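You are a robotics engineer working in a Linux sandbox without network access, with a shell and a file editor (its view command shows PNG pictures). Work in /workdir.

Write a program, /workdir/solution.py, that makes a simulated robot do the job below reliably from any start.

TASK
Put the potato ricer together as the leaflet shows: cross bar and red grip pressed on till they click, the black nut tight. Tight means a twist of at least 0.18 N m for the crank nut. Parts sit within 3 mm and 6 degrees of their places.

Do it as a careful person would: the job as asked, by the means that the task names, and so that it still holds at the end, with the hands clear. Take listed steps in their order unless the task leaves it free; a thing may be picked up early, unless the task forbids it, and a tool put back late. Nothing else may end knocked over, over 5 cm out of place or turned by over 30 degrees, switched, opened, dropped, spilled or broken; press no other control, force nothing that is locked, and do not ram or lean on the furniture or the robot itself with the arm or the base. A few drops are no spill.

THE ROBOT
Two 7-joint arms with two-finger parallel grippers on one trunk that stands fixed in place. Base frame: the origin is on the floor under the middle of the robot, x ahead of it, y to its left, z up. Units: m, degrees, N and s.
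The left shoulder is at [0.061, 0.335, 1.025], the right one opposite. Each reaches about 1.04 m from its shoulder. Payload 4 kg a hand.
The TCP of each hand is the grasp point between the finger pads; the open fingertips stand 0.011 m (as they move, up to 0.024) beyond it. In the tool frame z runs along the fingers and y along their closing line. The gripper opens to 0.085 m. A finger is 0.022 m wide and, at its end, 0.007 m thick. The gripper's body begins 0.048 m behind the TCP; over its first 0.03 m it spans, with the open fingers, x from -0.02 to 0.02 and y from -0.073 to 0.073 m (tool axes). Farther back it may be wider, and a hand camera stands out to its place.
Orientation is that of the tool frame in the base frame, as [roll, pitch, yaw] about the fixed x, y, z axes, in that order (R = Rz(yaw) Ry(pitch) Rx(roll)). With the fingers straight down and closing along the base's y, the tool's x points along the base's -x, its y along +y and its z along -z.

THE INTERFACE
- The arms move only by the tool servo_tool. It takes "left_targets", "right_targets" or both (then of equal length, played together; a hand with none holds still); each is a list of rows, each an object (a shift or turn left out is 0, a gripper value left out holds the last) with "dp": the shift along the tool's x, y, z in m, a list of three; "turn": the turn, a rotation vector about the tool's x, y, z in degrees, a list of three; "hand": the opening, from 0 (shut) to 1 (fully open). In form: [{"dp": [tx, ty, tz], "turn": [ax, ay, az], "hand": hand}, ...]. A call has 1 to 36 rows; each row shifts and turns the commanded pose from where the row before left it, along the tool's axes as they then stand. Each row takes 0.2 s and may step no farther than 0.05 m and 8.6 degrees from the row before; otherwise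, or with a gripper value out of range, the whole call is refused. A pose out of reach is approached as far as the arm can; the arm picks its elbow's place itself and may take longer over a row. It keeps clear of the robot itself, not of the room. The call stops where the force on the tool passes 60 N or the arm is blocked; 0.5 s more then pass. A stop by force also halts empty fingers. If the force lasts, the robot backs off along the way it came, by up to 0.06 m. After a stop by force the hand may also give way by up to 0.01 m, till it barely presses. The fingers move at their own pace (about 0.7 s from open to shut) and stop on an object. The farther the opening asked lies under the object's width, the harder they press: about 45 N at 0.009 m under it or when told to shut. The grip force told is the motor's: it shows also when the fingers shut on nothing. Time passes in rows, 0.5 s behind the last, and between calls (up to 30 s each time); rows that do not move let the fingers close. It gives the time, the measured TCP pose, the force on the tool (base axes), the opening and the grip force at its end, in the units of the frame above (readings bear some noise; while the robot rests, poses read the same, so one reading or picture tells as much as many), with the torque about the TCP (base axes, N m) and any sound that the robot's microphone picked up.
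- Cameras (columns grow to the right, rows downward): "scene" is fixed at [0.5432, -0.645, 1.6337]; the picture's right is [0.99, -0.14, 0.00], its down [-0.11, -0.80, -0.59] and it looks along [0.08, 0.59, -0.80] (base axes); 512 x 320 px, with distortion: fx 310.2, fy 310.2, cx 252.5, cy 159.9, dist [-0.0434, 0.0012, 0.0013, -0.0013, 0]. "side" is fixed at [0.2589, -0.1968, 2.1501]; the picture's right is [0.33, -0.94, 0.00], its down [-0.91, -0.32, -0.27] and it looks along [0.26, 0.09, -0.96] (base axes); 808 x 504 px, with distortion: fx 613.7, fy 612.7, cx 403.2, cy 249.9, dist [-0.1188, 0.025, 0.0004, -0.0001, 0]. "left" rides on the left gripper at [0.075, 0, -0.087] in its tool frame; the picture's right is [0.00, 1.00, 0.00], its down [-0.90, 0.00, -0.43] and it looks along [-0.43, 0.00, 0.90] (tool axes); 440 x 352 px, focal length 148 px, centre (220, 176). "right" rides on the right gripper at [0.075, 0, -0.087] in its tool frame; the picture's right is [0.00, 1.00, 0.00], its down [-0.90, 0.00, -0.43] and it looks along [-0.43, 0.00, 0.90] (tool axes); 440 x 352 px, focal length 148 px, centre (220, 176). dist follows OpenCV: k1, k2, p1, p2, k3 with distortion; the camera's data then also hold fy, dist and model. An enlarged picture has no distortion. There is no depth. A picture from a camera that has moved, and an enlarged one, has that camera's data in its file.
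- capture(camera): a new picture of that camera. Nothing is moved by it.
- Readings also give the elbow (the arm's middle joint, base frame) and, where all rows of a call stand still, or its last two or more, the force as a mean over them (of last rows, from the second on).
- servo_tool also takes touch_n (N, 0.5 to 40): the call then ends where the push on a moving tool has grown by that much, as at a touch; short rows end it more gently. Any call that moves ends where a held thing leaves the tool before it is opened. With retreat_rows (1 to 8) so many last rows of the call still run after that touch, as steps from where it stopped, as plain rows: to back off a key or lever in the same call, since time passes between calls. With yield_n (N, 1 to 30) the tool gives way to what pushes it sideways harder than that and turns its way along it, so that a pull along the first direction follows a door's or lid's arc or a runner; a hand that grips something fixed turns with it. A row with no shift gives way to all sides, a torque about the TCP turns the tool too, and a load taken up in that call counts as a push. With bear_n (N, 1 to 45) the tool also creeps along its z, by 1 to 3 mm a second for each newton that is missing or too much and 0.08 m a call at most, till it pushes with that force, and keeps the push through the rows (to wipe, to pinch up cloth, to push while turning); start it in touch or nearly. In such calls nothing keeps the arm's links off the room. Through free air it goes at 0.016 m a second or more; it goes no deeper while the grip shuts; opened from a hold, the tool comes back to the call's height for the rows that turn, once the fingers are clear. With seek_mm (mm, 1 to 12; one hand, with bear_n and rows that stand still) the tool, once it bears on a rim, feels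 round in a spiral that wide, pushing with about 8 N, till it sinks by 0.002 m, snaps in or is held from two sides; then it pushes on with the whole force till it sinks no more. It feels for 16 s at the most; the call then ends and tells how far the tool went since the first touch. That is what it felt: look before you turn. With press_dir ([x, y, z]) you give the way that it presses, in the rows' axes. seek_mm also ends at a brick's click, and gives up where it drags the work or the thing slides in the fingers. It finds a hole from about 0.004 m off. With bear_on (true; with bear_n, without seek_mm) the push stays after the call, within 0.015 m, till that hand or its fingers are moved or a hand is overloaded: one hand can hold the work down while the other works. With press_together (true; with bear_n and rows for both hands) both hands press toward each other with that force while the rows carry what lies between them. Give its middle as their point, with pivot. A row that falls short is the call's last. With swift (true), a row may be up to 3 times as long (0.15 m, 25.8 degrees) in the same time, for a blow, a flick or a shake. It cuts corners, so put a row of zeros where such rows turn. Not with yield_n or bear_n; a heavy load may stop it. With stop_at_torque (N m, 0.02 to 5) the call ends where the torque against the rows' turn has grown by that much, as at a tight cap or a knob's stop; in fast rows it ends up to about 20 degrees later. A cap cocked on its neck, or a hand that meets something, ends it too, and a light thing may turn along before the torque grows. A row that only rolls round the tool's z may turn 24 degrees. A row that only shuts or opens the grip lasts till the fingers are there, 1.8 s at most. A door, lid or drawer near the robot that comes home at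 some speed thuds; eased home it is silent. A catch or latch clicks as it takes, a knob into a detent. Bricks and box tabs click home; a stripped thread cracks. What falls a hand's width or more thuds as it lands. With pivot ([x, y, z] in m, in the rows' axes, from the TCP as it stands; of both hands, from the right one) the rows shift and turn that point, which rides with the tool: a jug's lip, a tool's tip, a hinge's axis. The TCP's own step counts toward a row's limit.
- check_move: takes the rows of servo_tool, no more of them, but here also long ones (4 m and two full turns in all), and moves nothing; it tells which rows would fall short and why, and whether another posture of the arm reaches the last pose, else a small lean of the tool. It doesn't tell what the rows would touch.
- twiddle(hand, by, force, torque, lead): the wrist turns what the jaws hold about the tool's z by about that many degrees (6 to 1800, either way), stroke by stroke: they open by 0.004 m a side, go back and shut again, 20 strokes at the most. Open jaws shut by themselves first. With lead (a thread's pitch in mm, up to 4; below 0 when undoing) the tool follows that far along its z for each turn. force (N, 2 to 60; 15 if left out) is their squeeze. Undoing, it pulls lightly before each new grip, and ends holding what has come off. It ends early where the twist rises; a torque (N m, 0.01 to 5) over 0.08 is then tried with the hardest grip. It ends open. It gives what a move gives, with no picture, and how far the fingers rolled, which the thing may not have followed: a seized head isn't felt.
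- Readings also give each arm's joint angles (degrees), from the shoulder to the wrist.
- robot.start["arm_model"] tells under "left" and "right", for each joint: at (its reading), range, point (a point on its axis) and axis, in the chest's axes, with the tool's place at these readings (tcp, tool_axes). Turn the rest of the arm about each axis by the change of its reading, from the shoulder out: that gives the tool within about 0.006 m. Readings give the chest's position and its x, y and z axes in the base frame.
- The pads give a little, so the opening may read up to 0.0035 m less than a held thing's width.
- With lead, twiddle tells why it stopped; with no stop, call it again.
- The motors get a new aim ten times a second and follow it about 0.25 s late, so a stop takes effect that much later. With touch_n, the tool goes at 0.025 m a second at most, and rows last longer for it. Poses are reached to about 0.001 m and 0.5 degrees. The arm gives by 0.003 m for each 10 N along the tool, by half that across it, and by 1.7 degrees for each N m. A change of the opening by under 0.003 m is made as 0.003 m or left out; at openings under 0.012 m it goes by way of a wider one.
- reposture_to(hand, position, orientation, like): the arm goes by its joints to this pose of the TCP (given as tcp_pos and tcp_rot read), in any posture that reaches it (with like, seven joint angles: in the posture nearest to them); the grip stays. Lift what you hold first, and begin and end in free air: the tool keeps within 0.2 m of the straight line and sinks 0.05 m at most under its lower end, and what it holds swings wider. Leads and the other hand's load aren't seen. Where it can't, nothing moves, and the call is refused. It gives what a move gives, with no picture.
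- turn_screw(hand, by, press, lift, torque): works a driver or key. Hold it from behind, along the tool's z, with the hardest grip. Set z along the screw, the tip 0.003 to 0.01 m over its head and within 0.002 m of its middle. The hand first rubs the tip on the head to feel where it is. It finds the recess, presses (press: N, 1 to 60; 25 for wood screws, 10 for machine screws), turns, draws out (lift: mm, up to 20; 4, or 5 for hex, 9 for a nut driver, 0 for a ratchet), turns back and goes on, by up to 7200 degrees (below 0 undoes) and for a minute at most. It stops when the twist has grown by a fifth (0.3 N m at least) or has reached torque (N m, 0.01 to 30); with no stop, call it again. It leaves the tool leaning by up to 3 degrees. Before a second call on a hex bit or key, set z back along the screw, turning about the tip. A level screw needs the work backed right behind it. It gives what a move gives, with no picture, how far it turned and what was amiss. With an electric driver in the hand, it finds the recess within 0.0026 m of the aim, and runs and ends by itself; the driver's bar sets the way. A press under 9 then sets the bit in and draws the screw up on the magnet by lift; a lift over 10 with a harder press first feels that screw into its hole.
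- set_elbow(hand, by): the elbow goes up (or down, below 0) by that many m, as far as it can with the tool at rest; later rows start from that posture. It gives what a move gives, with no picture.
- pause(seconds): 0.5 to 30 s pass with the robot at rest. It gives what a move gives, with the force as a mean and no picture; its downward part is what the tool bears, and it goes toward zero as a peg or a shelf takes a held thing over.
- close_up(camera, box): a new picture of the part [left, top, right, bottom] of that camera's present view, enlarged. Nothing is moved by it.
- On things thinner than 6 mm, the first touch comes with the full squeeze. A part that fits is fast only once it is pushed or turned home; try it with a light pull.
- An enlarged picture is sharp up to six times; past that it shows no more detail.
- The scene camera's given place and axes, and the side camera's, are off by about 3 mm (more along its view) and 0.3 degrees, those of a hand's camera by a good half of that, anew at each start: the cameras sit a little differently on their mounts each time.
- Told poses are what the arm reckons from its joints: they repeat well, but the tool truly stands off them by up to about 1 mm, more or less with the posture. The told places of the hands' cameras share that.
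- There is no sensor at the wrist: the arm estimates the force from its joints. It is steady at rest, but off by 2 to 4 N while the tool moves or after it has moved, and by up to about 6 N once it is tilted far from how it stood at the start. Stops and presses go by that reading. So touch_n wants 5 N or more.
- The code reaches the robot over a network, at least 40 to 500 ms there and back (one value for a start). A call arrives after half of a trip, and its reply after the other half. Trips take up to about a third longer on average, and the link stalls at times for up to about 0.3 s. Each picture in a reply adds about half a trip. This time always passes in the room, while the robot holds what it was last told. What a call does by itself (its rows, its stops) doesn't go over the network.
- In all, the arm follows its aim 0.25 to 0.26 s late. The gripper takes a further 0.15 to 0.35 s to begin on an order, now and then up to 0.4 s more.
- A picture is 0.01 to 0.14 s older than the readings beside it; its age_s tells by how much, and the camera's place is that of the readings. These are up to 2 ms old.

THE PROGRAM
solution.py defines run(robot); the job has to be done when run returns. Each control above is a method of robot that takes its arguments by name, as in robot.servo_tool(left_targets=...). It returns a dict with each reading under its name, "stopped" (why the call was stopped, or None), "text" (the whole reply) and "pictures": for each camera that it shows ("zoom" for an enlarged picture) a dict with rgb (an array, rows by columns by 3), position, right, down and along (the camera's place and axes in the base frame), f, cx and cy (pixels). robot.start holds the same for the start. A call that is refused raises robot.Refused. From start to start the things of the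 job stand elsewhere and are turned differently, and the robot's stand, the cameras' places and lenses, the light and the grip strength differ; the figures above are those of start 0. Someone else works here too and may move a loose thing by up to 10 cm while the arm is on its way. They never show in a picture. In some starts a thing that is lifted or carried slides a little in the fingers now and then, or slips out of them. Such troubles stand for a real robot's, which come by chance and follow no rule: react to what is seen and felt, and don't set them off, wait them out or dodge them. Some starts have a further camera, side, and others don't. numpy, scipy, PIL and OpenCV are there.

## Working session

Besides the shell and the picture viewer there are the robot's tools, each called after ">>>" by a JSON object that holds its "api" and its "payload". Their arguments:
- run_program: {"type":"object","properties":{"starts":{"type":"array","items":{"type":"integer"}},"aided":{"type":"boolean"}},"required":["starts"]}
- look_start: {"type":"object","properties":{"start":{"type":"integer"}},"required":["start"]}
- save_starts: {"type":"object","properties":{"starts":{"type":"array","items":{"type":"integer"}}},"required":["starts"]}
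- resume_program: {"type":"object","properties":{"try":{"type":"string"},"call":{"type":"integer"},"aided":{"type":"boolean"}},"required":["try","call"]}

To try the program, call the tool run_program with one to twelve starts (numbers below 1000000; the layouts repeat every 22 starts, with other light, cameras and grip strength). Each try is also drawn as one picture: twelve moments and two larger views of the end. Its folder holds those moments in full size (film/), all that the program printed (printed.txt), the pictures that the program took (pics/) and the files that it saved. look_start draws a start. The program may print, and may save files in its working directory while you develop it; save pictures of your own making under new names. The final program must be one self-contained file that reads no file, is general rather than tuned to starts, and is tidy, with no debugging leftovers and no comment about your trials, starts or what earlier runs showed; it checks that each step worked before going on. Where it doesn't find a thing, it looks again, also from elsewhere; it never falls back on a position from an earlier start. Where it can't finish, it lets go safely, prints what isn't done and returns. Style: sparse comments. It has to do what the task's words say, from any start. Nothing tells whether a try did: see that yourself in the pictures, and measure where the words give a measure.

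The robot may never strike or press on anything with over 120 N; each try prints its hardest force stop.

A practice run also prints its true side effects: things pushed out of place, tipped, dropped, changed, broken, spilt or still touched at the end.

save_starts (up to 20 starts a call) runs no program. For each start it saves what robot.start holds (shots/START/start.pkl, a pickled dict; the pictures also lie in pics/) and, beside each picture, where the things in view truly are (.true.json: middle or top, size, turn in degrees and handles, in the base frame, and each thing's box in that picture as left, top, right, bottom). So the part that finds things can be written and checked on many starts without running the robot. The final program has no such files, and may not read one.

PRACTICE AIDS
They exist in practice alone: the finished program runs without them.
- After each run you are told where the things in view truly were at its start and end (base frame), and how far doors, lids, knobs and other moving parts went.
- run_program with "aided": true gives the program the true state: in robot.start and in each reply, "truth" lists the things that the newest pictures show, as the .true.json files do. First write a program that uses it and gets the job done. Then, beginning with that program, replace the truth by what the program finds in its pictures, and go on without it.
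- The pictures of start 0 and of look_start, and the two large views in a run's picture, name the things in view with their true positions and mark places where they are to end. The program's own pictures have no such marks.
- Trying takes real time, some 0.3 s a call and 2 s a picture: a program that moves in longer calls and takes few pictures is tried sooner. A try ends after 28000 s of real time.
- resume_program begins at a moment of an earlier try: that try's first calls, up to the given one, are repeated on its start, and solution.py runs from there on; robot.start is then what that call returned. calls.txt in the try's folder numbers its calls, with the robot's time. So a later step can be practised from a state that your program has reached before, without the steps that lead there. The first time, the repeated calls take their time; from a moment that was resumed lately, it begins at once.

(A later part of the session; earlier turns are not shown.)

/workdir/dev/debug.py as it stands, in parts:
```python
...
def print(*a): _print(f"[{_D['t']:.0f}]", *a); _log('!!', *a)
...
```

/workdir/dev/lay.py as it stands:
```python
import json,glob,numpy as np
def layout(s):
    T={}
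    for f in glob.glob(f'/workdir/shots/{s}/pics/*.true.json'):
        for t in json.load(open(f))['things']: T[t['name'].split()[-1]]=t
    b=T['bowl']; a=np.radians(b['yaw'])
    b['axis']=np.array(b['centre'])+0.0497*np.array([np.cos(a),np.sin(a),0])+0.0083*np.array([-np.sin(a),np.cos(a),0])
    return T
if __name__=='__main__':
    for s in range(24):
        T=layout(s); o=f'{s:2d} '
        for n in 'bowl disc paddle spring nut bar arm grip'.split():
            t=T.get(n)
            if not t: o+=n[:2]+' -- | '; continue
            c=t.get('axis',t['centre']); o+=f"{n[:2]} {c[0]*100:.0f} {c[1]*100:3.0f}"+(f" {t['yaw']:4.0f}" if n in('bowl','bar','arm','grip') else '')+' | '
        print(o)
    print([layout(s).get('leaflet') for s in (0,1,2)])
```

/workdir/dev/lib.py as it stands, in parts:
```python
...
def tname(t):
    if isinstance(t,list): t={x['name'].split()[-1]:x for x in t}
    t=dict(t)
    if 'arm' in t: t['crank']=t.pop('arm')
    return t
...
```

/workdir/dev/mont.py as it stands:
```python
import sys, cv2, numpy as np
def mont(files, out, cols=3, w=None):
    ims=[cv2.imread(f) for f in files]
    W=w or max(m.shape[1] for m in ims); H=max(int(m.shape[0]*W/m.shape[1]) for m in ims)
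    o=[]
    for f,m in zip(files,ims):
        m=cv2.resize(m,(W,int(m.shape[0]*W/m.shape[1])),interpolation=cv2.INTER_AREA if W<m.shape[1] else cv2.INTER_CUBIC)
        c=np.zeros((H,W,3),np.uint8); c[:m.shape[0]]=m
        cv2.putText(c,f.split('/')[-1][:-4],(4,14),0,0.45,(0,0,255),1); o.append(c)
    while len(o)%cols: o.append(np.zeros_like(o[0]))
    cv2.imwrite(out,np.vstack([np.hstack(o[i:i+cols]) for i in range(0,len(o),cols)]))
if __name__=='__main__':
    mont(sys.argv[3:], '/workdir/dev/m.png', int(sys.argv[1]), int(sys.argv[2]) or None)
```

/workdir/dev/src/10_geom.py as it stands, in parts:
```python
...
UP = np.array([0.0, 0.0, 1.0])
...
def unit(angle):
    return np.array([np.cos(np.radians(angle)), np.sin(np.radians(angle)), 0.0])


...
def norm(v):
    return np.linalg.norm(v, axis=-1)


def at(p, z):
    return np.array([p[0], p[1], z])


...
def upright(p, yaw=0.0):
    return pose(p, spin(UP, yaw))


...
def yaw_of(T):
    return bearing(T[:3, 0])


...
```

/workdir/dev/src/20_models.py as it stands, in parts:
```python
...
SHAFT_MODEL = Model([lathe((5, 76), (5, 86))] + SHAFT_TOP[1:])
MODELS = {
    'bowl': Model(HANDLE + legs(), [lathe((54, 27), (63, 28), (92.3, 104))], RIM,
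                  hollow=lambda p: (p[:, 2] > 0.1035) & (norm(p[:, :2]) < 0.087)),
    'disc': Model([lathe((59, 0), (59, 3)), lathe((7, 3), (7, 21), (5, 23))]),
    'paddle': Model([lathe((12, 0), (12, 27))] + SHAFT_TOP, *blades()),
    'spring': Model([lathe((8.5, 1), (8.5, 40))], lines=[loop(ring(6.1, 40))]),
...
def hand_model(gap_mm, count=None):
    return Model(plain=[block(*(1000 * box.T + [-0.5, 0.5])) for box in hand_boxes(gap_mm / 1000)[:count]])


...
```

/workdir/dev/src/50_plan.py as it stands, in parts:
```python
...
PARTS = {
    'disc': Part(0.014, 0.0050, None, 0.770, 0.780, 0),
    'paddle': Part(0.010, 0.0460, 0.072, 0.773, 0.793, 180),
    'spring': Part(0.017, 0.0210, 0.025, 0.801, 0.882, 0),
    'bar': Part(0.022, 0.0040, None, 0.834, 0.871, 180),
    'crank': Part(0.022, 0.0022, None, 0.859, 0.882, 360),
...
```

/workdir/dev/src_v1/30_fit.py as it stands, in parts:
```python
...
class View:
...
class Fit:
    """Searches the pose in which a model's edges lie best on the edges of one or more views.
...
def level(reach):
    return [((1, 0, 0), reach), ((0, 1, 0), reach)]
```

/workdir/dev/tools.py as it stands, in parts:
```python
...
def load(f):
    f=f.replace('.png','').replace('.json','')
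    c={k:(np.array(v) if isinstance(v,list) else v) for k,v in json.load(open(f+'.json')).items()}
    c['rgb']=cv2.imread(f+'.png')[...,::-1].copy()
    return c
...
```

```bash
cd /workdir; grep -v truth runs/024_start4/log.txt | sed -n '/^\[59[0-9]/,$p' | cut -c1-200 | head -40; grep -h ident runs/024*/log.txt | cut -c1-120 | awk '{print $4, $5,$6,$7,$8}' | sort | head -70 | tr '\n' ';'
```

```text
[595|414]   bowl moved 2.1 score 0.56 err [-1.1 -1.7] yaw -0.1 tilt 0.0/0 z [0.74, 0.844]
[595|415]   crank 0.52 0.28 ends [(0.52), (0.2), (0.18), (0.16)] err [-0.7 -0.5  1. ] yaw -0.3 tilt 0.0/1 z [0.857, 0.887]
[595|415]   nut right 0.40 err [-0.3 -1.1  0. ] yaw -46.1 tilt 0.0/1 z [0.87, 0.889] crank 178.7 err [-0.7 -0.5  1. ] yaw -0.3 tilt 0.0/1 z [0.857, 0.887]
[610|425] !! Trying again: the right hand fell short of its pose.
[611|426] !! Trying again: the right hand fell short of its pose.
[614|431] survey 4 {'bowl': ([0.67, -0.001], -90, 0)}
[618|433]   bowl moved 0.2 score 0.54 err [-0.9 -1.5] yaw -0.1 tilt 0.0/0 z [0.74, 0.844]
[618|434]   crank 0.58 0.22 ends [(0.58), (0.17), (0.16), (0.16)] err [-1.1 -1.5  1. ] yaw 1.0 tilt 0.0/1 z [0.857, 0.887]
[618|434]   nut right 0.39 err [-0.7 -0.5  0. ] yaw -105.9 tilt 0.0/1 z [0.87, 0.889] crank -125.0 err [-1.1 -1.5  1. ] yaw 1.0 tilt 0.0/1 z [0.857, 0.887]
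[632|442] !! Trying again: the right hand fell short of its pose.
[632|443] !! Trying again: the right hand fell short of its pose.
[633|444] !! Trying again: the right hand fell short of its pose.
[634|445] !! Trying again: the right hand fell short of its pose.
[638|450] survey 4 {'bowl': ([0.67, -0.001], -90, 0)}
[642|452]   bowl moved 0.3 score 0.53 err [-0.8 -1.8] yaw -0.0 tilt 0.0/0 z [0.74, 0.844]
[642|453]   crank 0.61 0.20 ends [(0.61), (0.17), (0.16), (0.16)] err [ 0.1 -1.3  1. ] yaw 0.9 tilt 0.0/1 z [0.857, 0.887]
[642|453]   nut right 0.35 err [-0.3 -0.8  0. ] yaw -136.6 tilt 0.0/1 z [0.87, 0.889] crank -95.1 err [ 0.1 -1.3  1. ] yaw 0.9 tilt 0.0/1 z [0.857, 0.887]
[656|462]   bowl moved 0.5 score 0.56 err [-0.4 -1.5] yaw 0.1 tilt 0.0/0 z [0.74, 0.844]
[656|463]   crank 0.61 0.24 ends [(0.61), (0.17), (0.16), (0.15)] err [-0.3 -2.   1. ] yaw 1.4 tilt 0.0/1 z [0.857, 0.887]
[656|463]   nut right 0.38 err [ 0.1 -1.2  0. ] yaw -136.5 tilt 0.0/1 z [0.87, 0.889] crank -89.6 err [-0.3 -2.   1. ] yaw 1.4 tilt 0.0/1 z [0.857, 0.887]
[656|463] !! The potato ricer is put together.
[660|465] !! clicks 2 twist 0.48 cpu 55
bar [(0.54), (0.54)] 0.54 seen;bar [(0.62), (0.62)] 0.62 seen;bar [(0.62), (0.62)] 0.62 seen;bar [(0.63), (0.63)] 0.63 seen;bar [(0.66), (0.58)] 0.66 seen;bar [(0.66), (0.62)] 0.66 seen;bar [(0.67), (0.66)] 0.66 seen;crank [(0.4), (0.4), (0.32), (0.32)];crank [(0.43), (0.43), (0.35), (0.35)];crank [(0.44), (0.44), (0.31), (0.31)];crank [(0.46), (0.46), (0.33), (0.33)];crank [(0.47), (0.47), (0.33), (0.33)];crank [(0.47), (0.47), (0.33), (0.33)];disc [(0.51), (0.51)] 0.51 seen;disc [(0.52), (0.52)] 0.52 seen;disc [(0.55), (0.55)] 0.55 seen;disc [(0.56), (0.56)] 0.56 seen;disc [(0.56), (0.56)] 0.56 seen;disc [(0.6), (0.6)] 0.60 seen;grip [(0.45), (0.45),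 (0.35), (0.34)];grip [(0.46), (0.46), (0.3), (0.3)];grip [(0.47), (0.47), (0.41), (0.4)];grip [(0.49), (0.49), (0.36), (0.36)];grip [(0.49), (0.49), (0.42), (0.42)];grip [(0.51), (0.51), (0.3), (0.3)];grip [(0.52), (0.52), (0.27), (0.25)];grip [(0.6), (0.6), (0.3), (0.29)];grip [(0.63), (0.63), (0.23), (0.21)];grip [(0.66), (0.65), (0.27), (0.25)];grip [(0.7), (0.69), (0.26), (0.24)];nut [(0.1)] NO  ;nut [(0.42), (0.42), (0.19), (0.17)];nut [(0.43), (0.43), (0.2), (0.2)];nut [(0.46), (0.46), (0.22), (0.19)];nut [(0.47), (0.47), (0.19), (0.18)];nut [(0.47), (0.47), (0.22), (0.19)];nut [(0.54), (0.54), (0.21), (0.14)];nut [(0.6), (0.6), (0.2), (0.18)];paddle [(0.45), (0.45), (0.1), (0.06)];paddle [(0.49), (0.49), (0.14), (0.12)];paddle [(0.53), (0.53), (0.13), (0.12)];paddle [(0.55), (0.55), (0.27), (0.16)];paddle [(0.56), (0.56), (0.19), (0.13)];paddle [(0.57), (0.57), (0.13), (0.12)];spring [(0.36), (0.36)] 0.36 seen;spring [(0.38), (0.37), (0.26), (0.25)];spring [(0.39), (0.39)] 0.39 seen;spring [(0.43), (0.43)] 0.43 seen;spring [(0.44), (0.44), (0.29), (0.29)];spring [(0.48), (0.48), (0.21), (0.19)];
```

```bash
cd /workdir; for s in 4 6; do grep -E "swing w2[1-9]|stroke wound 2[1-9]" runs/024_start$s/log.txt | cut -c1-150; done; sed -n '/^42[0-9]/p;/^43[0-9]/p' runs/024_start4/calls.txt | head -30; ls runs/024_start4/film
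```

```text
[426|293]   stroke wound 2107 [ 0.02  0.02  0.03 -0.07 -0.06] post after [ 0.5 -1.1  0.3] nut-crank 31 crank -138 nz 0.871
[435|297]    swing w2107 51 t0 twist 0.02 [-0.1  0.3  0.1] tq -0.11 f [0.8 0.3 0.4] nut-crank 2 crank -138 nz 0.871
[436|298]    swing w2137 21 t0 twist 0.05 [-0.4  0.5  0.1] tq 0.01 f [ 0.4  0.6 -0.3] nut-crank -27 crank -139 nz 0.87
[438|299]    swing w2167 -9 t0 twist 0.14 [-1.7  1.2 -0.5] tq 0.12 f [-0.1 -0.4 -1.4] nut-crank -57 crank -139 nz 0.871
[440|300]    swing w2197 -29 t0 twist 0.19 [-2.7  1.3 -0.2] tq 0.16 f [-0.7 -1.1  0.7] nut-crank -77 crank -139 nz 0.871
[441|301]    swing w2217 -49 t0 twist 0.24 [-3.4  1.5 -0.4] tq 0.21 f [ 0.3 -2.1 -0.6] nut-crank -96 crank -140 nz 0.871
[442|302]    swing w2237 -69 t0 twist 0.27 [-3.6  1.9 -0.5] tq 0.04 f [1.  0.2 0.1] nut-crank -115 crank -140 nz 0.871
[443|303]    swing w2257 -89 t0 twist 0.20 [-3.3  1.  -0.9] tq 0.24 f [1.6 1.5 0. ] nut-crank -130 crank -141 nz 0.871
[444|304]    swing w2277 -109 t0 twist 0.28 [-4.1  1.7 -0.8] tq 0.27 f [ 1.2 -0.7 -1.8] nut-crank -149 crank -142 nz 0.871
[445|305]    swing w2297 -119 t0 twist 0.39 [-4.8  3.1 -0.9] tq 0.38 f [ 5.1 -3.1 -0.9] nut-crank -158 crank -142 nz 0.871
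[447|306]   stroke wound 2307 [0.02 0.05 0.14 0.19 0.24 0.27 0.2  0.28 0.39] post after [-0.8 -0.8 -1.8] nut-crank -159 crank -136 nz 0.87
[455|310]    swing w2307 61 t0 twist 0.21 [-2.3  2.  -0.5] tq 0.31 f [ 3.9 -0.3 -1.3] nut-crank -160 crank -142 nz 0.87
[456|311]    swing w2327 41 t0 twist 0.38 [-4.   3.7  0.2] tq 0.5 f [ 6.3 -1.   0. ] nut-crank -175 crank -144 nz 0.87
[458|312]   stroke wound 2347 [0.22 0.39] post after [ 0.3 -0.8 -0.5] nut-crank -176 crank -137 nz 0.871
[463|316]    swing w2347 61 t0 twist 0.48 [-4.   5.3  1.5] tq 0.61 f [ 2.1 -2.8 -1.1] nut-crank 171 crank -144 nz 0.87
[464|317]   stroke wound 2367 [0.48] post after [-0.1  1.2  1. ] nut-crank 170 crank -137 nz 0.871
[482|328]    swing w2367 -50 t0 twist -0.01 [0.1 0.  0. ] tq 0.06 f [2.2 0.9 1.3] nut-crank 171 crank 180 nz 0.871
[529|335]    swing w2125 -19 t0 twist -0.03 [ 0.4 -0.2  0.2] tq -0.09 f [ 1.8 -1.3 -0.3] nut-crank -166 crank -121 nz 0.871
[530|336]    swing w2155 -49 t0 twist 0.06 [-0.5  0.8  0.8] tq 0.09 f [-0.7 -3.6  1.3] nut-crank 165 crank -122 nz 0.871
[532|337]    swing w2185 -79 t0 twist 0.09 [-0.6  1.3  0.4] tq 0.19 f [ 3.4 -2.7 -0.1] nut-crank 135 crank -122 nz 0.871
[533|338]    swing w2215 -109 t0 twist 0.21 [-1.6  2.7  1.7] tq 0.29 f [ 2.9 -2.1  0.4] nut-crank 107 crank -123 nz 0.871
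[534|339]   stroke wound 2245 [ 0.01  0.02 -0.03 -0.03  0.06  0.09  0.21] post after [-0.3  2.6  1.7] nut-crank 106 crank -121 nz 0.871
[542|343]    swing w2245 81 t0 twist 0.01 [-1.1 -1.2 -1.3] tq 0.18 f [ 2.1 -0.5 -0.1] nut-crank 98 crank -125 nz 0.87
[544|344]    swing w2265 51 t0 twist 0.11 [-2.1 -0.3 -1.6] tq 0.28 f [ 2.4 -0.9  2. ] nut-crank 69 crank -126 nz 0.87
[545|345]    swing w2295 21 t0 twist 0.26 [-4.   0.7 -1.1] tq 0.33 f [ 3.7 -3.4  1.6] nut-crank 40 crank -126 nz 0.87
[546|346]    swing w2325 1 t0 twist 0.35 [-4.9  1.7 -0.3] tq 0.46 f [ 4.5 -2.5  0.4] nut-crank 22 crank -127 nz 0.87
[549|347]   stroke wound 2345 [0.02 0.11 0.26 0.36] post after [ 0.6 -1.6 -1.1] nut-crank 22 crank -122 nz 0.871
[554|351]    swing w2345 81 t0 twist 0.26 [-2.3  3.   0.2] tq 0.21 f [ 0.3 -0.2  0.4] nut-crank 20 crank -127 nz 0.87
[556|352]    swing w2365 61 t0 twist 0.48 [-5.6  3.7 -0.2] tq 0.62 f [ 5.8 -2.1  0.9] nut-crank 12 crank -129 nz 0.87
[558|353]   stroke wound 2385 [0.26 0.48] post after [ 0.3  1.4 -1.2] nut-crank 12 crank -122 nz 0.871
[563|357]    swing w2385 81 t0 twist 0.37 [-4.7  2.3  1.5] tq 0.62 f [ 2.4 -0.7 -0.2] nut-crank 0 crank -129 nz 0.87
[564|358]   stroke wound 2405 [0.37] post after [-1.7 -1.8  2.3] nut-crank 0 crank -121 nz 0.871
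[584|370]    swing w2405 -56 t0 twist 0.02 [-0.2  0.3  0.2] tq 0.0 f [-1.2  1.1 -1.4] nut-crank 0 crank -176 nz 0.87
420 589.1 s servo_tool
421 589.9 s servo_tool
422 590.7 s servo_tool
423 591.5 s servo_tool
424 592.4 s servo_tool
425 593.2 s servo_tool
426 594.7 s servo_tool
427 594.8 s close_up
428 595.1 s close_up
429 598.5 s servo_tool
430 599.3 s servo_tool
431 601.1 s servo_tool
432 602.8 s servo_tool
433 605.2 s servo_tool
434 606.4 s servo_tool
435 607.8 s servo_tool
436 608.6 s servo_tool
437 609.4 s servo_tool
438 610.2 s servo_tool
439 611.0 s servo_tool
00_0s.png
01_23s.png
02_60s.png
03_85s.png
04_125s.png
05_157s.png
06_217s.png
07_269s.png
08_377s.png
09_469s.png
10_614s.png
11_660s.png
```

```bash
cd /workdir; grep -v truth runs/024_start6/log.txt | sed -n '/^\[\(18[0-9]\|19[0-9]\|2[0-3][0-9]\|30[0-9]\|3[1-6][0-9]\)|/p' | cut -c1-170; grep -v truth runs/024_start4/log.txt | sed -n '/^\[\(22[0-9]\|2[3-5][0-9]\)|/p' | cut -c1-170
```

```text
[183|132]   held bar 0.63 gain 0.04 gap 0.022 d [-0.4 -0.2  1.4] rot -0.4 | nominal err [-1.1 -0.  -0. ] yaw -179.9 tilt 0.0/0 z [0.74, 0.764]
[191|136]   bowl moved 3.2 score 0.49 err [0.1 1.9] yaw -0.7 tilt 0.0/0 z [0.74, 0.844]
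[191|137]   sight paddle 0.23 seen 1.00 d [0.4 0.6] err [-0.2  1.7  0.5] yaw 178.8 tilt 0.0/0 z [0.773, 0.882]
[191|138]   held bar 0.56 gain 0.02 gap 0.022 d [-1.  -0.2  1.9] rot 0.2 | nominal err [ 0.2  1.5 -0.3] yaw -179.6 tilt 0.1/0 z [0.883, 0.908]
[196|142]    aligned [-0.02 -0.09 -0.3 ] 0.25deg
[199|143]    feel True f [ 0.3 -1.7 -0.3] h 4.1
[216|144]    * the left tool went since the first touch: [-0.0023, 0.0076, -0.0002]
[216|144]    bear 10 {'seek_mm': 3} f [-3.6 -4.4  9.8] h 0.0
[219|148]   held bar 0.50 gain 0.04 gap 0.022 d [-0.2 -0.1  1.1] rot 2.4 | nominal err [0.4 1.2 0.1] yaw 179.5 tilt 0.4/0 z [0.834, 0.858]
[220|149]    bear 18 {} f [-4.4 -4.1 17.7] h -0.1
[230|159]    aligned [-0.08  0.05 -0.45] 0.41deg
[232|160]    feel True f [-2.5  0.8  4.6] [0.6557 0.0036 0.8839]
[234|161]    bear 22 {} f [-7.5  3.7 21.1] [0.6563 0.0031 0.8831]
[235|162]    * heard: snap
[235|162]    bear 32 {} f [-10.5   5.5  31.1] [0.6562 0.0036 0.8822]
[300|215] survey 4 {'bowl': ([0.653, 0.008], -86, 0), 'grip': ([0.817, 0.059], -100, 83), 'nut': ([0.588, -0.166], -2, 0)}
[300|216]   ident right nut [(0.47), (0.47), (0.19), (0.18)] 0.47 seen 1.00 err [-1.5 -0.5  0. ] yaw 43.5 tilt 0.0/0 z [0.74, 0.758]
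[300|216] plan nut right cost 0.1 FINAL [ 0.585 -0.173  0.768] [15. 10.  0.] -> [0.655 0.007 0.877] [25. 10.  0.] slide [0. 0.]
[307|219]   ident right nut [(0.54), (0.54), (0.21), (0.14)] 0.54 seen 1.00 err [-1.4  0.5  0. ] yaw 43.6 tilt 0.0/0 z [0.74, 0.758]
[307|220]   inspect nut 0.54 seen 1.00 err [-1.3  0.6  0. ] yaw 43.6 tilt 0.0/0 z [0.74, 0.758]
[315|226]   held nut 0.37 gain 0.06 gap 0.03 d [-0.6 -0.4  1.4] rot -0.2 | nominal err [-1.4 -0.2 -0. ] yaw 43.6 tilt 0.0/0 z [0.74, 0.758]
[319|230]   bowl moved 2.2 score 0.48 err [-2.2 -0.9] yaw -0.3 tilt 0.0/0 z [0.74, 0.844]
[319|231]   sight paddle 0.35 seen 0.37 d [ 4.1 -3.4] err [ 1.3 -3.2  0.5] yaw -179.6 tilt 0.0/0 z [0.773, 0.882]
[319|232]   held nut 0.36 gain 0.00 gap 0.03 d [-0.9 -0.4  1.7] rot -0.6 | nominal err [-1.3 -0.1  0.3] yaw 44.0 tilt 0.1/0 z [0.894, 0.912]
[324|236]    aligned [-0.24 -0.09 -0.5 ] 0.47deg
[326|237]    feel True f [ 1.9  0.5 -0.2] h 4.5
[343|238]    * the right tool went since the first touch: [-0.0018, -0.0016, 0.0001]
[343|238]    bear 10 {'seek_mm': 3} f [ 4.1 -2.3  6.7] h 4.6
[345|240]    feel True f [ 1.1 -1.4 -3. ] h 4.3
[347|243]   bowl moved 0.3 score 0.51 err [-2.3 -1.2] yaw -0.3 tilt 0.0/0 z [0.74, 0.844]
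[347|244]   sight paddle 0.35 seen 0.41 d [ 3.9 -3.2] err [ 2.1 -3.4  0.5] yaw -178.6 tilt 0.0/0 z [0.773, 0.882]
[347|245]   held nut 0.36 gain 0.01 gap 0.03 d [-1.1 -0.4  1.3] rot -1.2 | nominal err [-1.3 -0.7  0.7] yaw 43.1 tilt 0.1/0 z [0.894, 0.912]
[352|249]    aligned [-0.58 -0.23  0.4 ] 0.44deg
[353|250]    feel True f [ 0.3  0.1 -1.6] h 4.4
[361|251]    * the right tool went since the first touch: [-0.003, 0.0045, -0.0051] | stopped in row 4 (right hand): it sank and bears again, or is held from two sides; t
[361|251]    bear 10 {'seek_mm': 3} f [ 1.2  0.4 -0.9] h -0.7
[361|252]   held nut 0.30 gain 0.01 gap 0.03 d [-0.9 -0.4  1.3] rot -0.6 | nominal err [-0.6 -0.6 -0.7] yaw 43.9 tilt 0.1/1 z [0.876, 0.895]
[362|253]    bear 8 {} f [-1.2 -1.   7.8] h -0.8
[367|258] pair left -135
[223|188] survey 4 {'bowl': ([0.669, -0.001], -90, 0), 'grip': ([0.838, 0.011], 66, 83), 'nut': ([0.718, -0.163], -2, 0)}
[223|189]   ident right nut [(0.46), (0.46), (0.22), (0.19)] 0.46 seen 1.00 err [ 0.7 -0.7  0. ] yaw -165.2 tilt 0.0/0 z [0.74, 0.758]
[223|189] plan nut right cost 0.4 FINAL [ 0.717 -0.163  0.768] [60. 10.  0.] -> [ 0.67  -0.001  0.877] [22. 10.  0.] slide [0. 0.]
[229|191]   ident right nut [(0.6), (0.6), (0.2), (0.18)] 0.60 seen 1.00 err [ 0.4 -0.3  0. ] yaw -166.5 tilt 0.0/0 z [0.74, 0.758]
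[229|192]   inspect nut 0.57 seen 1.00 err [ 0.5 -0.3  0. ] yaw -166.8 tilt 0.0/0 z [0.74, 0.758]
[236|198]   held nut 0.36 gain 0.04 gap 0.0296 d [-0.8 -0.   1. ] rot -0.2 | nominal err [ 0.1 -0.6  0. ] yaw -166.8 tilt 0.0/0 z [0.74, 0.758]
[240|201]   bowl moved 0.9 score 0.60 err [-0.9 -1.4] yaw -0.1 tilt 0.0/0 z [0.74, 0.844]
[240|202]   sight paddle 0.35 seen 0.34 d [ 3.3 -3.3] err [ 2.4 -3.4  0.5] yaw 179.3 tilt 0.0/0 z [0.773, 0.882]
[240|203]   held nut 0.34 gain 0.01 gap 0.0296 d [-1.2  0.2  1.4] rot -0.9 | nominal err [-0.4 -0.2  0.3] yaw -166.8 tilt 0.1/0 z [0.893, 0.912]
[243|205]    aligned [ 0.26 -0.1  -0.3 ] 0.27deg
[245|206]    feel True f [ 0.1 -1.4  0.3] h 4.8
[252|207]    * the right tool went since the first touch: [-0.0032, 0.005, -0.0052] | stopped in row 4 (right hand): it sank and bears again, or is held from two sides; t
[252|207]    bear 10 {'seek_mm': 3} f [-0.7 -2.3  0.6] h -0.5
[252|208]   held nut 0.30 gain 0.00 gap 0.0296 d [-0.7 -0.2  1. ] rot -0.0 | nominal err [-0.7 -0.6 -0.5] yaw -167.2 tilt 0.3/1 z [0.876, 0.895]
[254|209]    bear 8 {} f [-2.8 -3.6  7.9] h -0.5
[259|214] pair left -136
```

```bash
cd /workdir; python dev/mont.py 4 440 runs/02[134]*/dbg_*sight_nut.jpg; grep -h -B0 "sight paddle" runs/02[34]*/log.txt | cut -c1-90 | awk '{printf "%s %s seen %s | ", $1,$4,$6; s=index($0,"err"); print substr($0,s,22)}' | column -c 200
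```

```text
bash: column: command not found
```

View /workdir/dev/m.png

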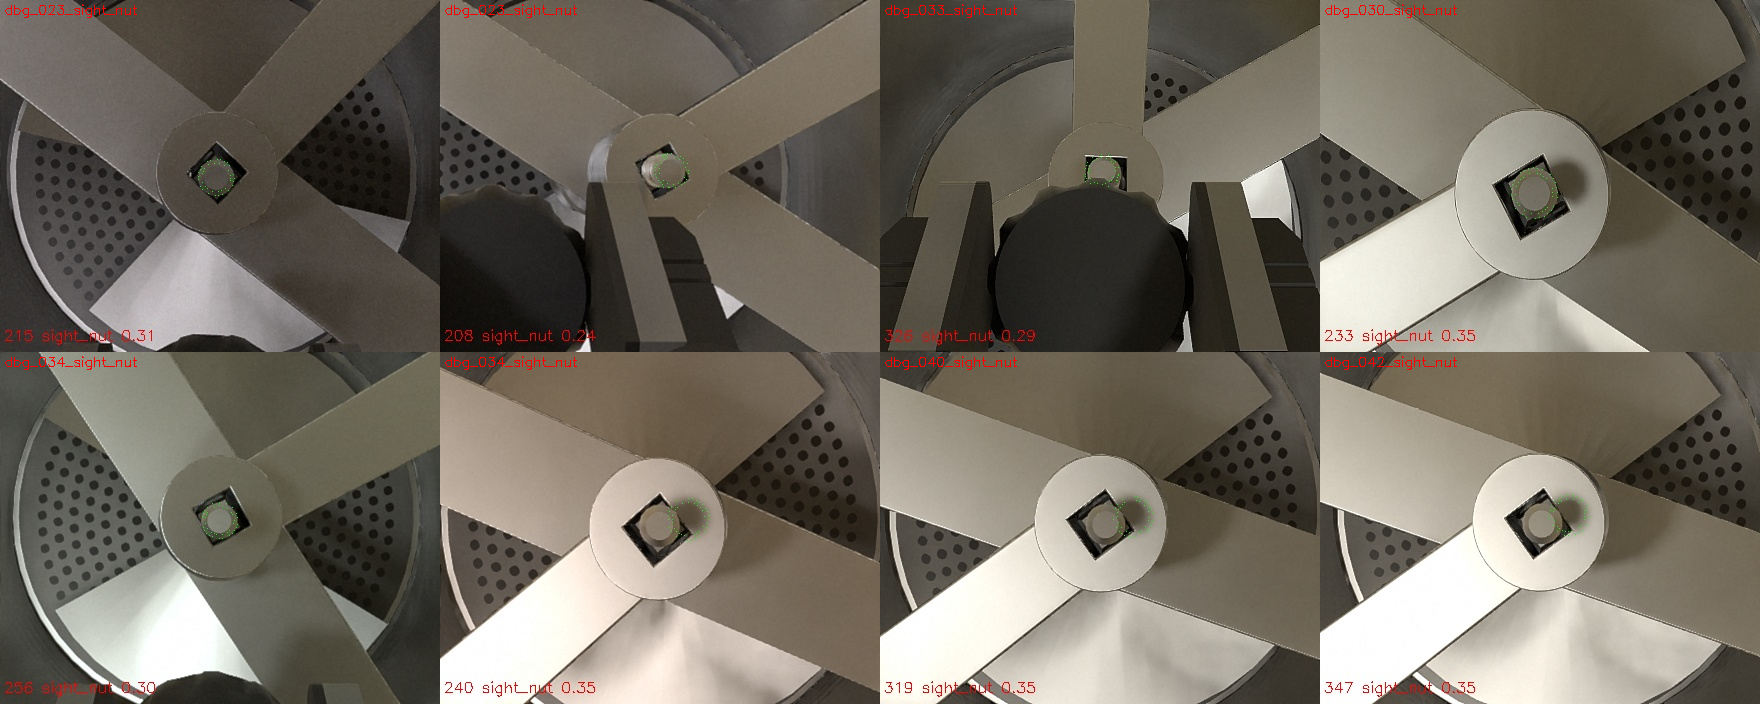

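```bash
cd /workdir/dev; cat > t10.py <<'E'
import lib; from lib import *
rng=np.random.default_rng(0)
for name in ('spring','bar','crank','nut'):
  o=name+': '
  for f in sorted(glob.glob(f'/workdir/runs/02[1-9]*/dbg_*sight_{name}.pkl')):
    p=pickle.load(open(f,'rb'))
    if 'fitted' not in p: continue
    t=tname(p['truth']); P=p['places']; h=[h for h in p['hands'] if h[2]][0]
    v=View(p['views'][0],None,[(hand_model(round(h[1]*1000),11),h[0]),(MODELS[h[2][0]],h[0]@h[2][1])])
    c=np.array(t['paddle']['centre']); top=p['fitted'][-1]; res=[]
    for k in range(3):
        d=3e-3*unit(120*k+20)
        T=upright(at(c+d,P[top][2,3]),yaw_of(P[top]))
        A=Fit([v],MODELS[top],T,level(.005),[(UP,3)]*bool(PARTS[top].period),pivot=T[:3,3])
        oth=[(MODELS[n],P[n]) for n in p['fitted'] if n!='paddle']
        B=Fit([v],SHAFT_MODEL,upright(at(A.T[:3,3],P['paddle'][2,3]),yaw_of(P['paddle'])),level(.0015),[(UP,3)],oth)
        res.append((norm((A.T[:3,3]-c)[:2])*1000,norm((B.T[:3,3]-c)[:2])*1000,A.score))
    res=np.array(res); o+=f"{norm((p['T'][:3,3]-c)[:2])*1000:.1f}>{res[:,0].max():.1f},{res[:,1].max():.1f}({res[:,2].min():.2f}) "
  print(o)
E
python t10.py; cd ..; python - <<'E'
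import cv2
a=[cv2.imread(f'/workdir/runs/024_start4/film/{n}.png') for n in('10_614s','11_660s')]
cv2.imwrite('/workdir/dev/m.png',cv2.hconcat(a))
print(a[0].shape)
E
sed -n 1,5p runs/024_start4/calls.txt; ls runs/024_start4 | grep -v dbg
```

```text
spring: 1.0>0.6,1.0(0.36) 0.6>0.3,0.6(0.39) 1.0>1.0,1.0(0.37) 0.4>0.4,0.4(0.33) 0.7>0.9,0.7(0.40) 1.3>1.5,1.3(0.41) 0.6>0.4,0.6(0.39) 1.3>1.0,1.3(0.40) 1.1>1.1,1.1(0.35) 0.3>1.0,1.0(0.40) 0.3>0.6,0.3(0.39) 0.5>1.1,0.5(0.38) 0.2>0.7,0.8(0.39) 
bar: 1.2>1.8,1.2(0.31) 0.7>0.4,0.7(0.32) 1.3>1.5,1.3(0.23) 1.5>1.7,1.6(0.28) 1.3>1.3,1.3(0.26) 0.8>0.7,0.8(0.31) 1.0>1.7,1.0(0.27) 1.2>1.7,1.2(0.26) 2.0>1.4,2.0(0.31) 1.4>1.9,1.4(0.29) 1.7>2.2,1.8(0.29) 
crank: 1.3>1.5,1.4(0.43) 1.2>0.8,1.2(0.52) 0.4>0.3,0.5(0.51) 0.3>0.8,0.3(0.56) 1.6>1.7,1.6(0.56) 1.1>2.0,1.5(0.40) 0.3>0.5,0.3(0.49) 1.2>0.5,0.7(0.53) 1.0>1.2,1.2(0.49) 1.5>1.1,1.5(0.53) 1.1>1.7,1.1(0.55) 
nut: 0.8>1.4,0.8(0.19) 1.0>2.1,1.0(0.24) 0.7>1.2,0.7(0.32) 4.2>1.0,0.1(0.33) 1.9>1.9,1.9(0.35) 1.2>1.4,1.2(0.24) 1.2>1.8,1.2(0.34) 0.4>1.0,0.5(0.25) 4.2>0.9,0.3(0.33) 3.5>2.1,1.5(0.30) 4.0>1.4,0.7(0.33) 
(400, 640, 3)
1 0.1 s check_move
2 0.2 s check_move
3 5.8 s servo_tool
4 5.8 s close_up
5 6.2 s close_up
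calls.txt
film
film.png
log.txt
pics
printed.txt
solution.py
```

```bash
cd /workdir; cat > solution.py <<'E'
import numpy as np
def run(robot):
    print(robot.start['text'][:1500])
    m=robot.start.get('arm_model')
    if m: print([(j['at'],j['range']) for j in m['right']['joints']] if 'joints' in m['right'] else m['right'])
    for rows in ([{'turn':[0,0,-8]}]*4,[{'turn':[0,0,8]}]*4,[{'dp':[0,0,-.02]}]*3):
        print(robot.check_move(right_targets=rows)['text'][:400])
E
python - <<'E'
import pickle
s=pickle.load(open('/workdir/shots/4/start.pkl','rb')); m=s['arm_model']['right']; print(m.keys() if isinstance(m,dict) else m); print(m)
E
```

```text
dict_keys(['at', 'range', 'point', 'axis', 'slides', 'tcp', 'tool_axes'])
{'at': [-38.92, 27.8, -87.67, 89.09, 27.81, 89.59, 131.3], 'range': [[-175.0, 175.0], [-126.0, 126.0], [-175.0, 175.0], [2.0, 145.0], [-175.0, 175.0], [-117.0, 117.0], [-175.0, 175.0]], 'point': [[0.06, -0.33, -0.1284], [0.0566, -0.3342, 0.0], [0.129, -0.4008, 0.1861], [0.2011, -0.4587, 0.3752], [0.3347, -0.2986, 0.3771], [0.4046, -0.219, 0.3766], [0.4048, -0.2187, 0.2091]], 'axis': [[0.0, 0.0, 1.0], [0.6282, 0.7781, 0.0], [-0.3629, 0.293, -0.8845], [-0.6621, 0.5868, 0.4661], [-0.6613, -0.7501, 0.0049], [-0.7501, 0.6613, -0.0005], [-0.0018, -0.0013, 1.0]], 'slides': [False, False, False, False, False, False, False], 'tcp': [0.4051, -0.2185, 0.0671], 'tool_axes': [[-1.0, 0.0017, -0.0018], [0.0017, 1.0, 0.0013], [0.0018, 0.0013, -1.0]]}
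```

>>> {"api": "resume_program", "payload": {"try": "024_start4", "call": 435}}

```text
start 4: the program ran to its end; ended at 608 s after 3 calls; force stops 0; side effects: none; picture: runs/025_start4/film.png
truly, at the start (base frame, m): ricer bowl middle [0.661, 0.05, 0.792], turned -90.0 degrees; sieve disc middle [0.609, -0.247, 0.751], turned -95.0 degrees; pressing paddle middle [0.778, -0.377, 0.794], turned -75.0 degrees; coil spring middle [0.626, -0.343, 0.76], turned 74.0 degrees; crank arm middle [0.748, 0.346, 0.754], turned -145.0 degrees; cross bar middle [0.52, 0.219, 0.752], turned 82.0 degrees; crank nut middle [0.717, -0.162, 0.749], turned 158.0 degrees; crank grip middle [0.83, -0.005, 0.753], turned -102.0 degrees
truly, at the end (base frame, m): ricer bowl middle [0.662, 0.05, 0.792], turned -90.0 degrees; sieve disc middle [0.671, 0.001, 0.781], turned -77.0 degrees; pressing paddle middle [0.67, 0.0, 0.828], turned 46.0 degrees; coil spring middle [0.67, 0.0, 0.822], turned 178.0 degrees; crank arm middle [0.65, -0.028, 0.872], turned -126.0 degrees; cross bar middle [0.671, 0.0, 0.845], turned 90.0 degrees; crank nut middle [0.67, -0.001, 0.88], turned 45.0 degrees; crank grip middle [0.629, -0.058, 0.883], turned -139.0 degrees; potato ricer leaflet middle [1.002, -0.05, 0.873], turned -85.0 degrees
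time_s: 607.8
left_tcp_pos: [0.5107, 0.3495, 1.0804]
left_tcp_rot: [-179.8, -22.3, 0.0]
left_wrist_force: [2.6, -1.2, 0.2]
left_ft_torque: [-0.03, 0.4, 0.05]
left_finger_gap: 0.0452
left_gripper_force: 0.1
left_joint angles: [30.0, 3.6, 36.1, 101.4, -5.1, 53.5, 7.8]
left_elbow: [0.09, 0.32, 1.4439]
right_tcp_pos: [0.6686, -0.0036, 0.9194]
right_tcp_rot: [180.0, 0.0, 38.0]
right_wrist_force: [1.6, 0.1, -1.2]
right_ft_torque: [-0.04, 0.41, -0.06]
right_finger_gap: 0.0423
right_gripper_force: 0.0
right_joint angles: [19.5, 75.4, -96.0, 22.2, -90.1, -105.8, 175.5]
right_elbow: [0.446, -0.2059, 1.1372]
right hand out of reach, approached as far as the arm can: row 2 (row 2: joint 7 at its end (1 is at the shoulder); short by 0.024 m and 1.0 degrees)
right joints allow a turn about the tool's z of: [350.0, 0.0]
chest position: [-0.0, 0.0, 1.0249]
chest axes: [[1.0, 0.0, 0.0], [0.0, 1.0, 0.0], [0.0, 0.0, 1.0]]
{'at': [-38.92, 27.8, -87.67, 89.09, 27.81, 89.59, 131.3], 'range': [[-175.0, 175.0], [-126.0, 126.0], [-175.0, 175.0], [2.0, 145.0], [-175.0, 175.0], [-117.0, 117.0], [-175.0, 175.0]], 'point': [[0.06, -0.33, -0.1284], [0.0566, -0.3342, 0.0], [0.129, -0.4008, 0.1861], [0.2011, -0.4587, 0.3752], [0.3347, -0.2986, 0.3771], [0.4046, -0.219, 0.3766], [0.4048, -0.2187, 0.2091]], 'axis': [[0.0, 0.0, 1.0], [0.6282, 0.7781, 0.0], [-0.3629, 0.293, -0.8845], [-0.6621, 0.5868, 0.4661], [-0.6613, -0.7501, 0.0049], [-0.7501, 0.6613, -0.0005], [-0.0018, -0.0013, 1.0]], 'slides': [False, False, False, False, False, False, False], 'tcp': [0.4051, -0.2185, 0.0671], 'tool_axes': [[-1.0, 0.0017, -0.0018], [0.0017, 1.0, 0.0013], [0.0018, 0.0013, -1.0]]}
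right hand would fall short: row 1, 2, 3, 4 (row 1: joint 7 at its end (1 is at the shoulder); short by 0.001 m and 7.0 degrees; another posture of the arm reaches the last pose)
every row is in reach
right hand would fall short: row 1, 2, 3 (row 1: joint 7 at its end (1 is at the shoulder); short by 0.009 m and 0.0 degrees; no clear posture reaches the last pose from here; it does with the tool turned by [9.0, -12.0, 0.0] degrees about the base axes)
```

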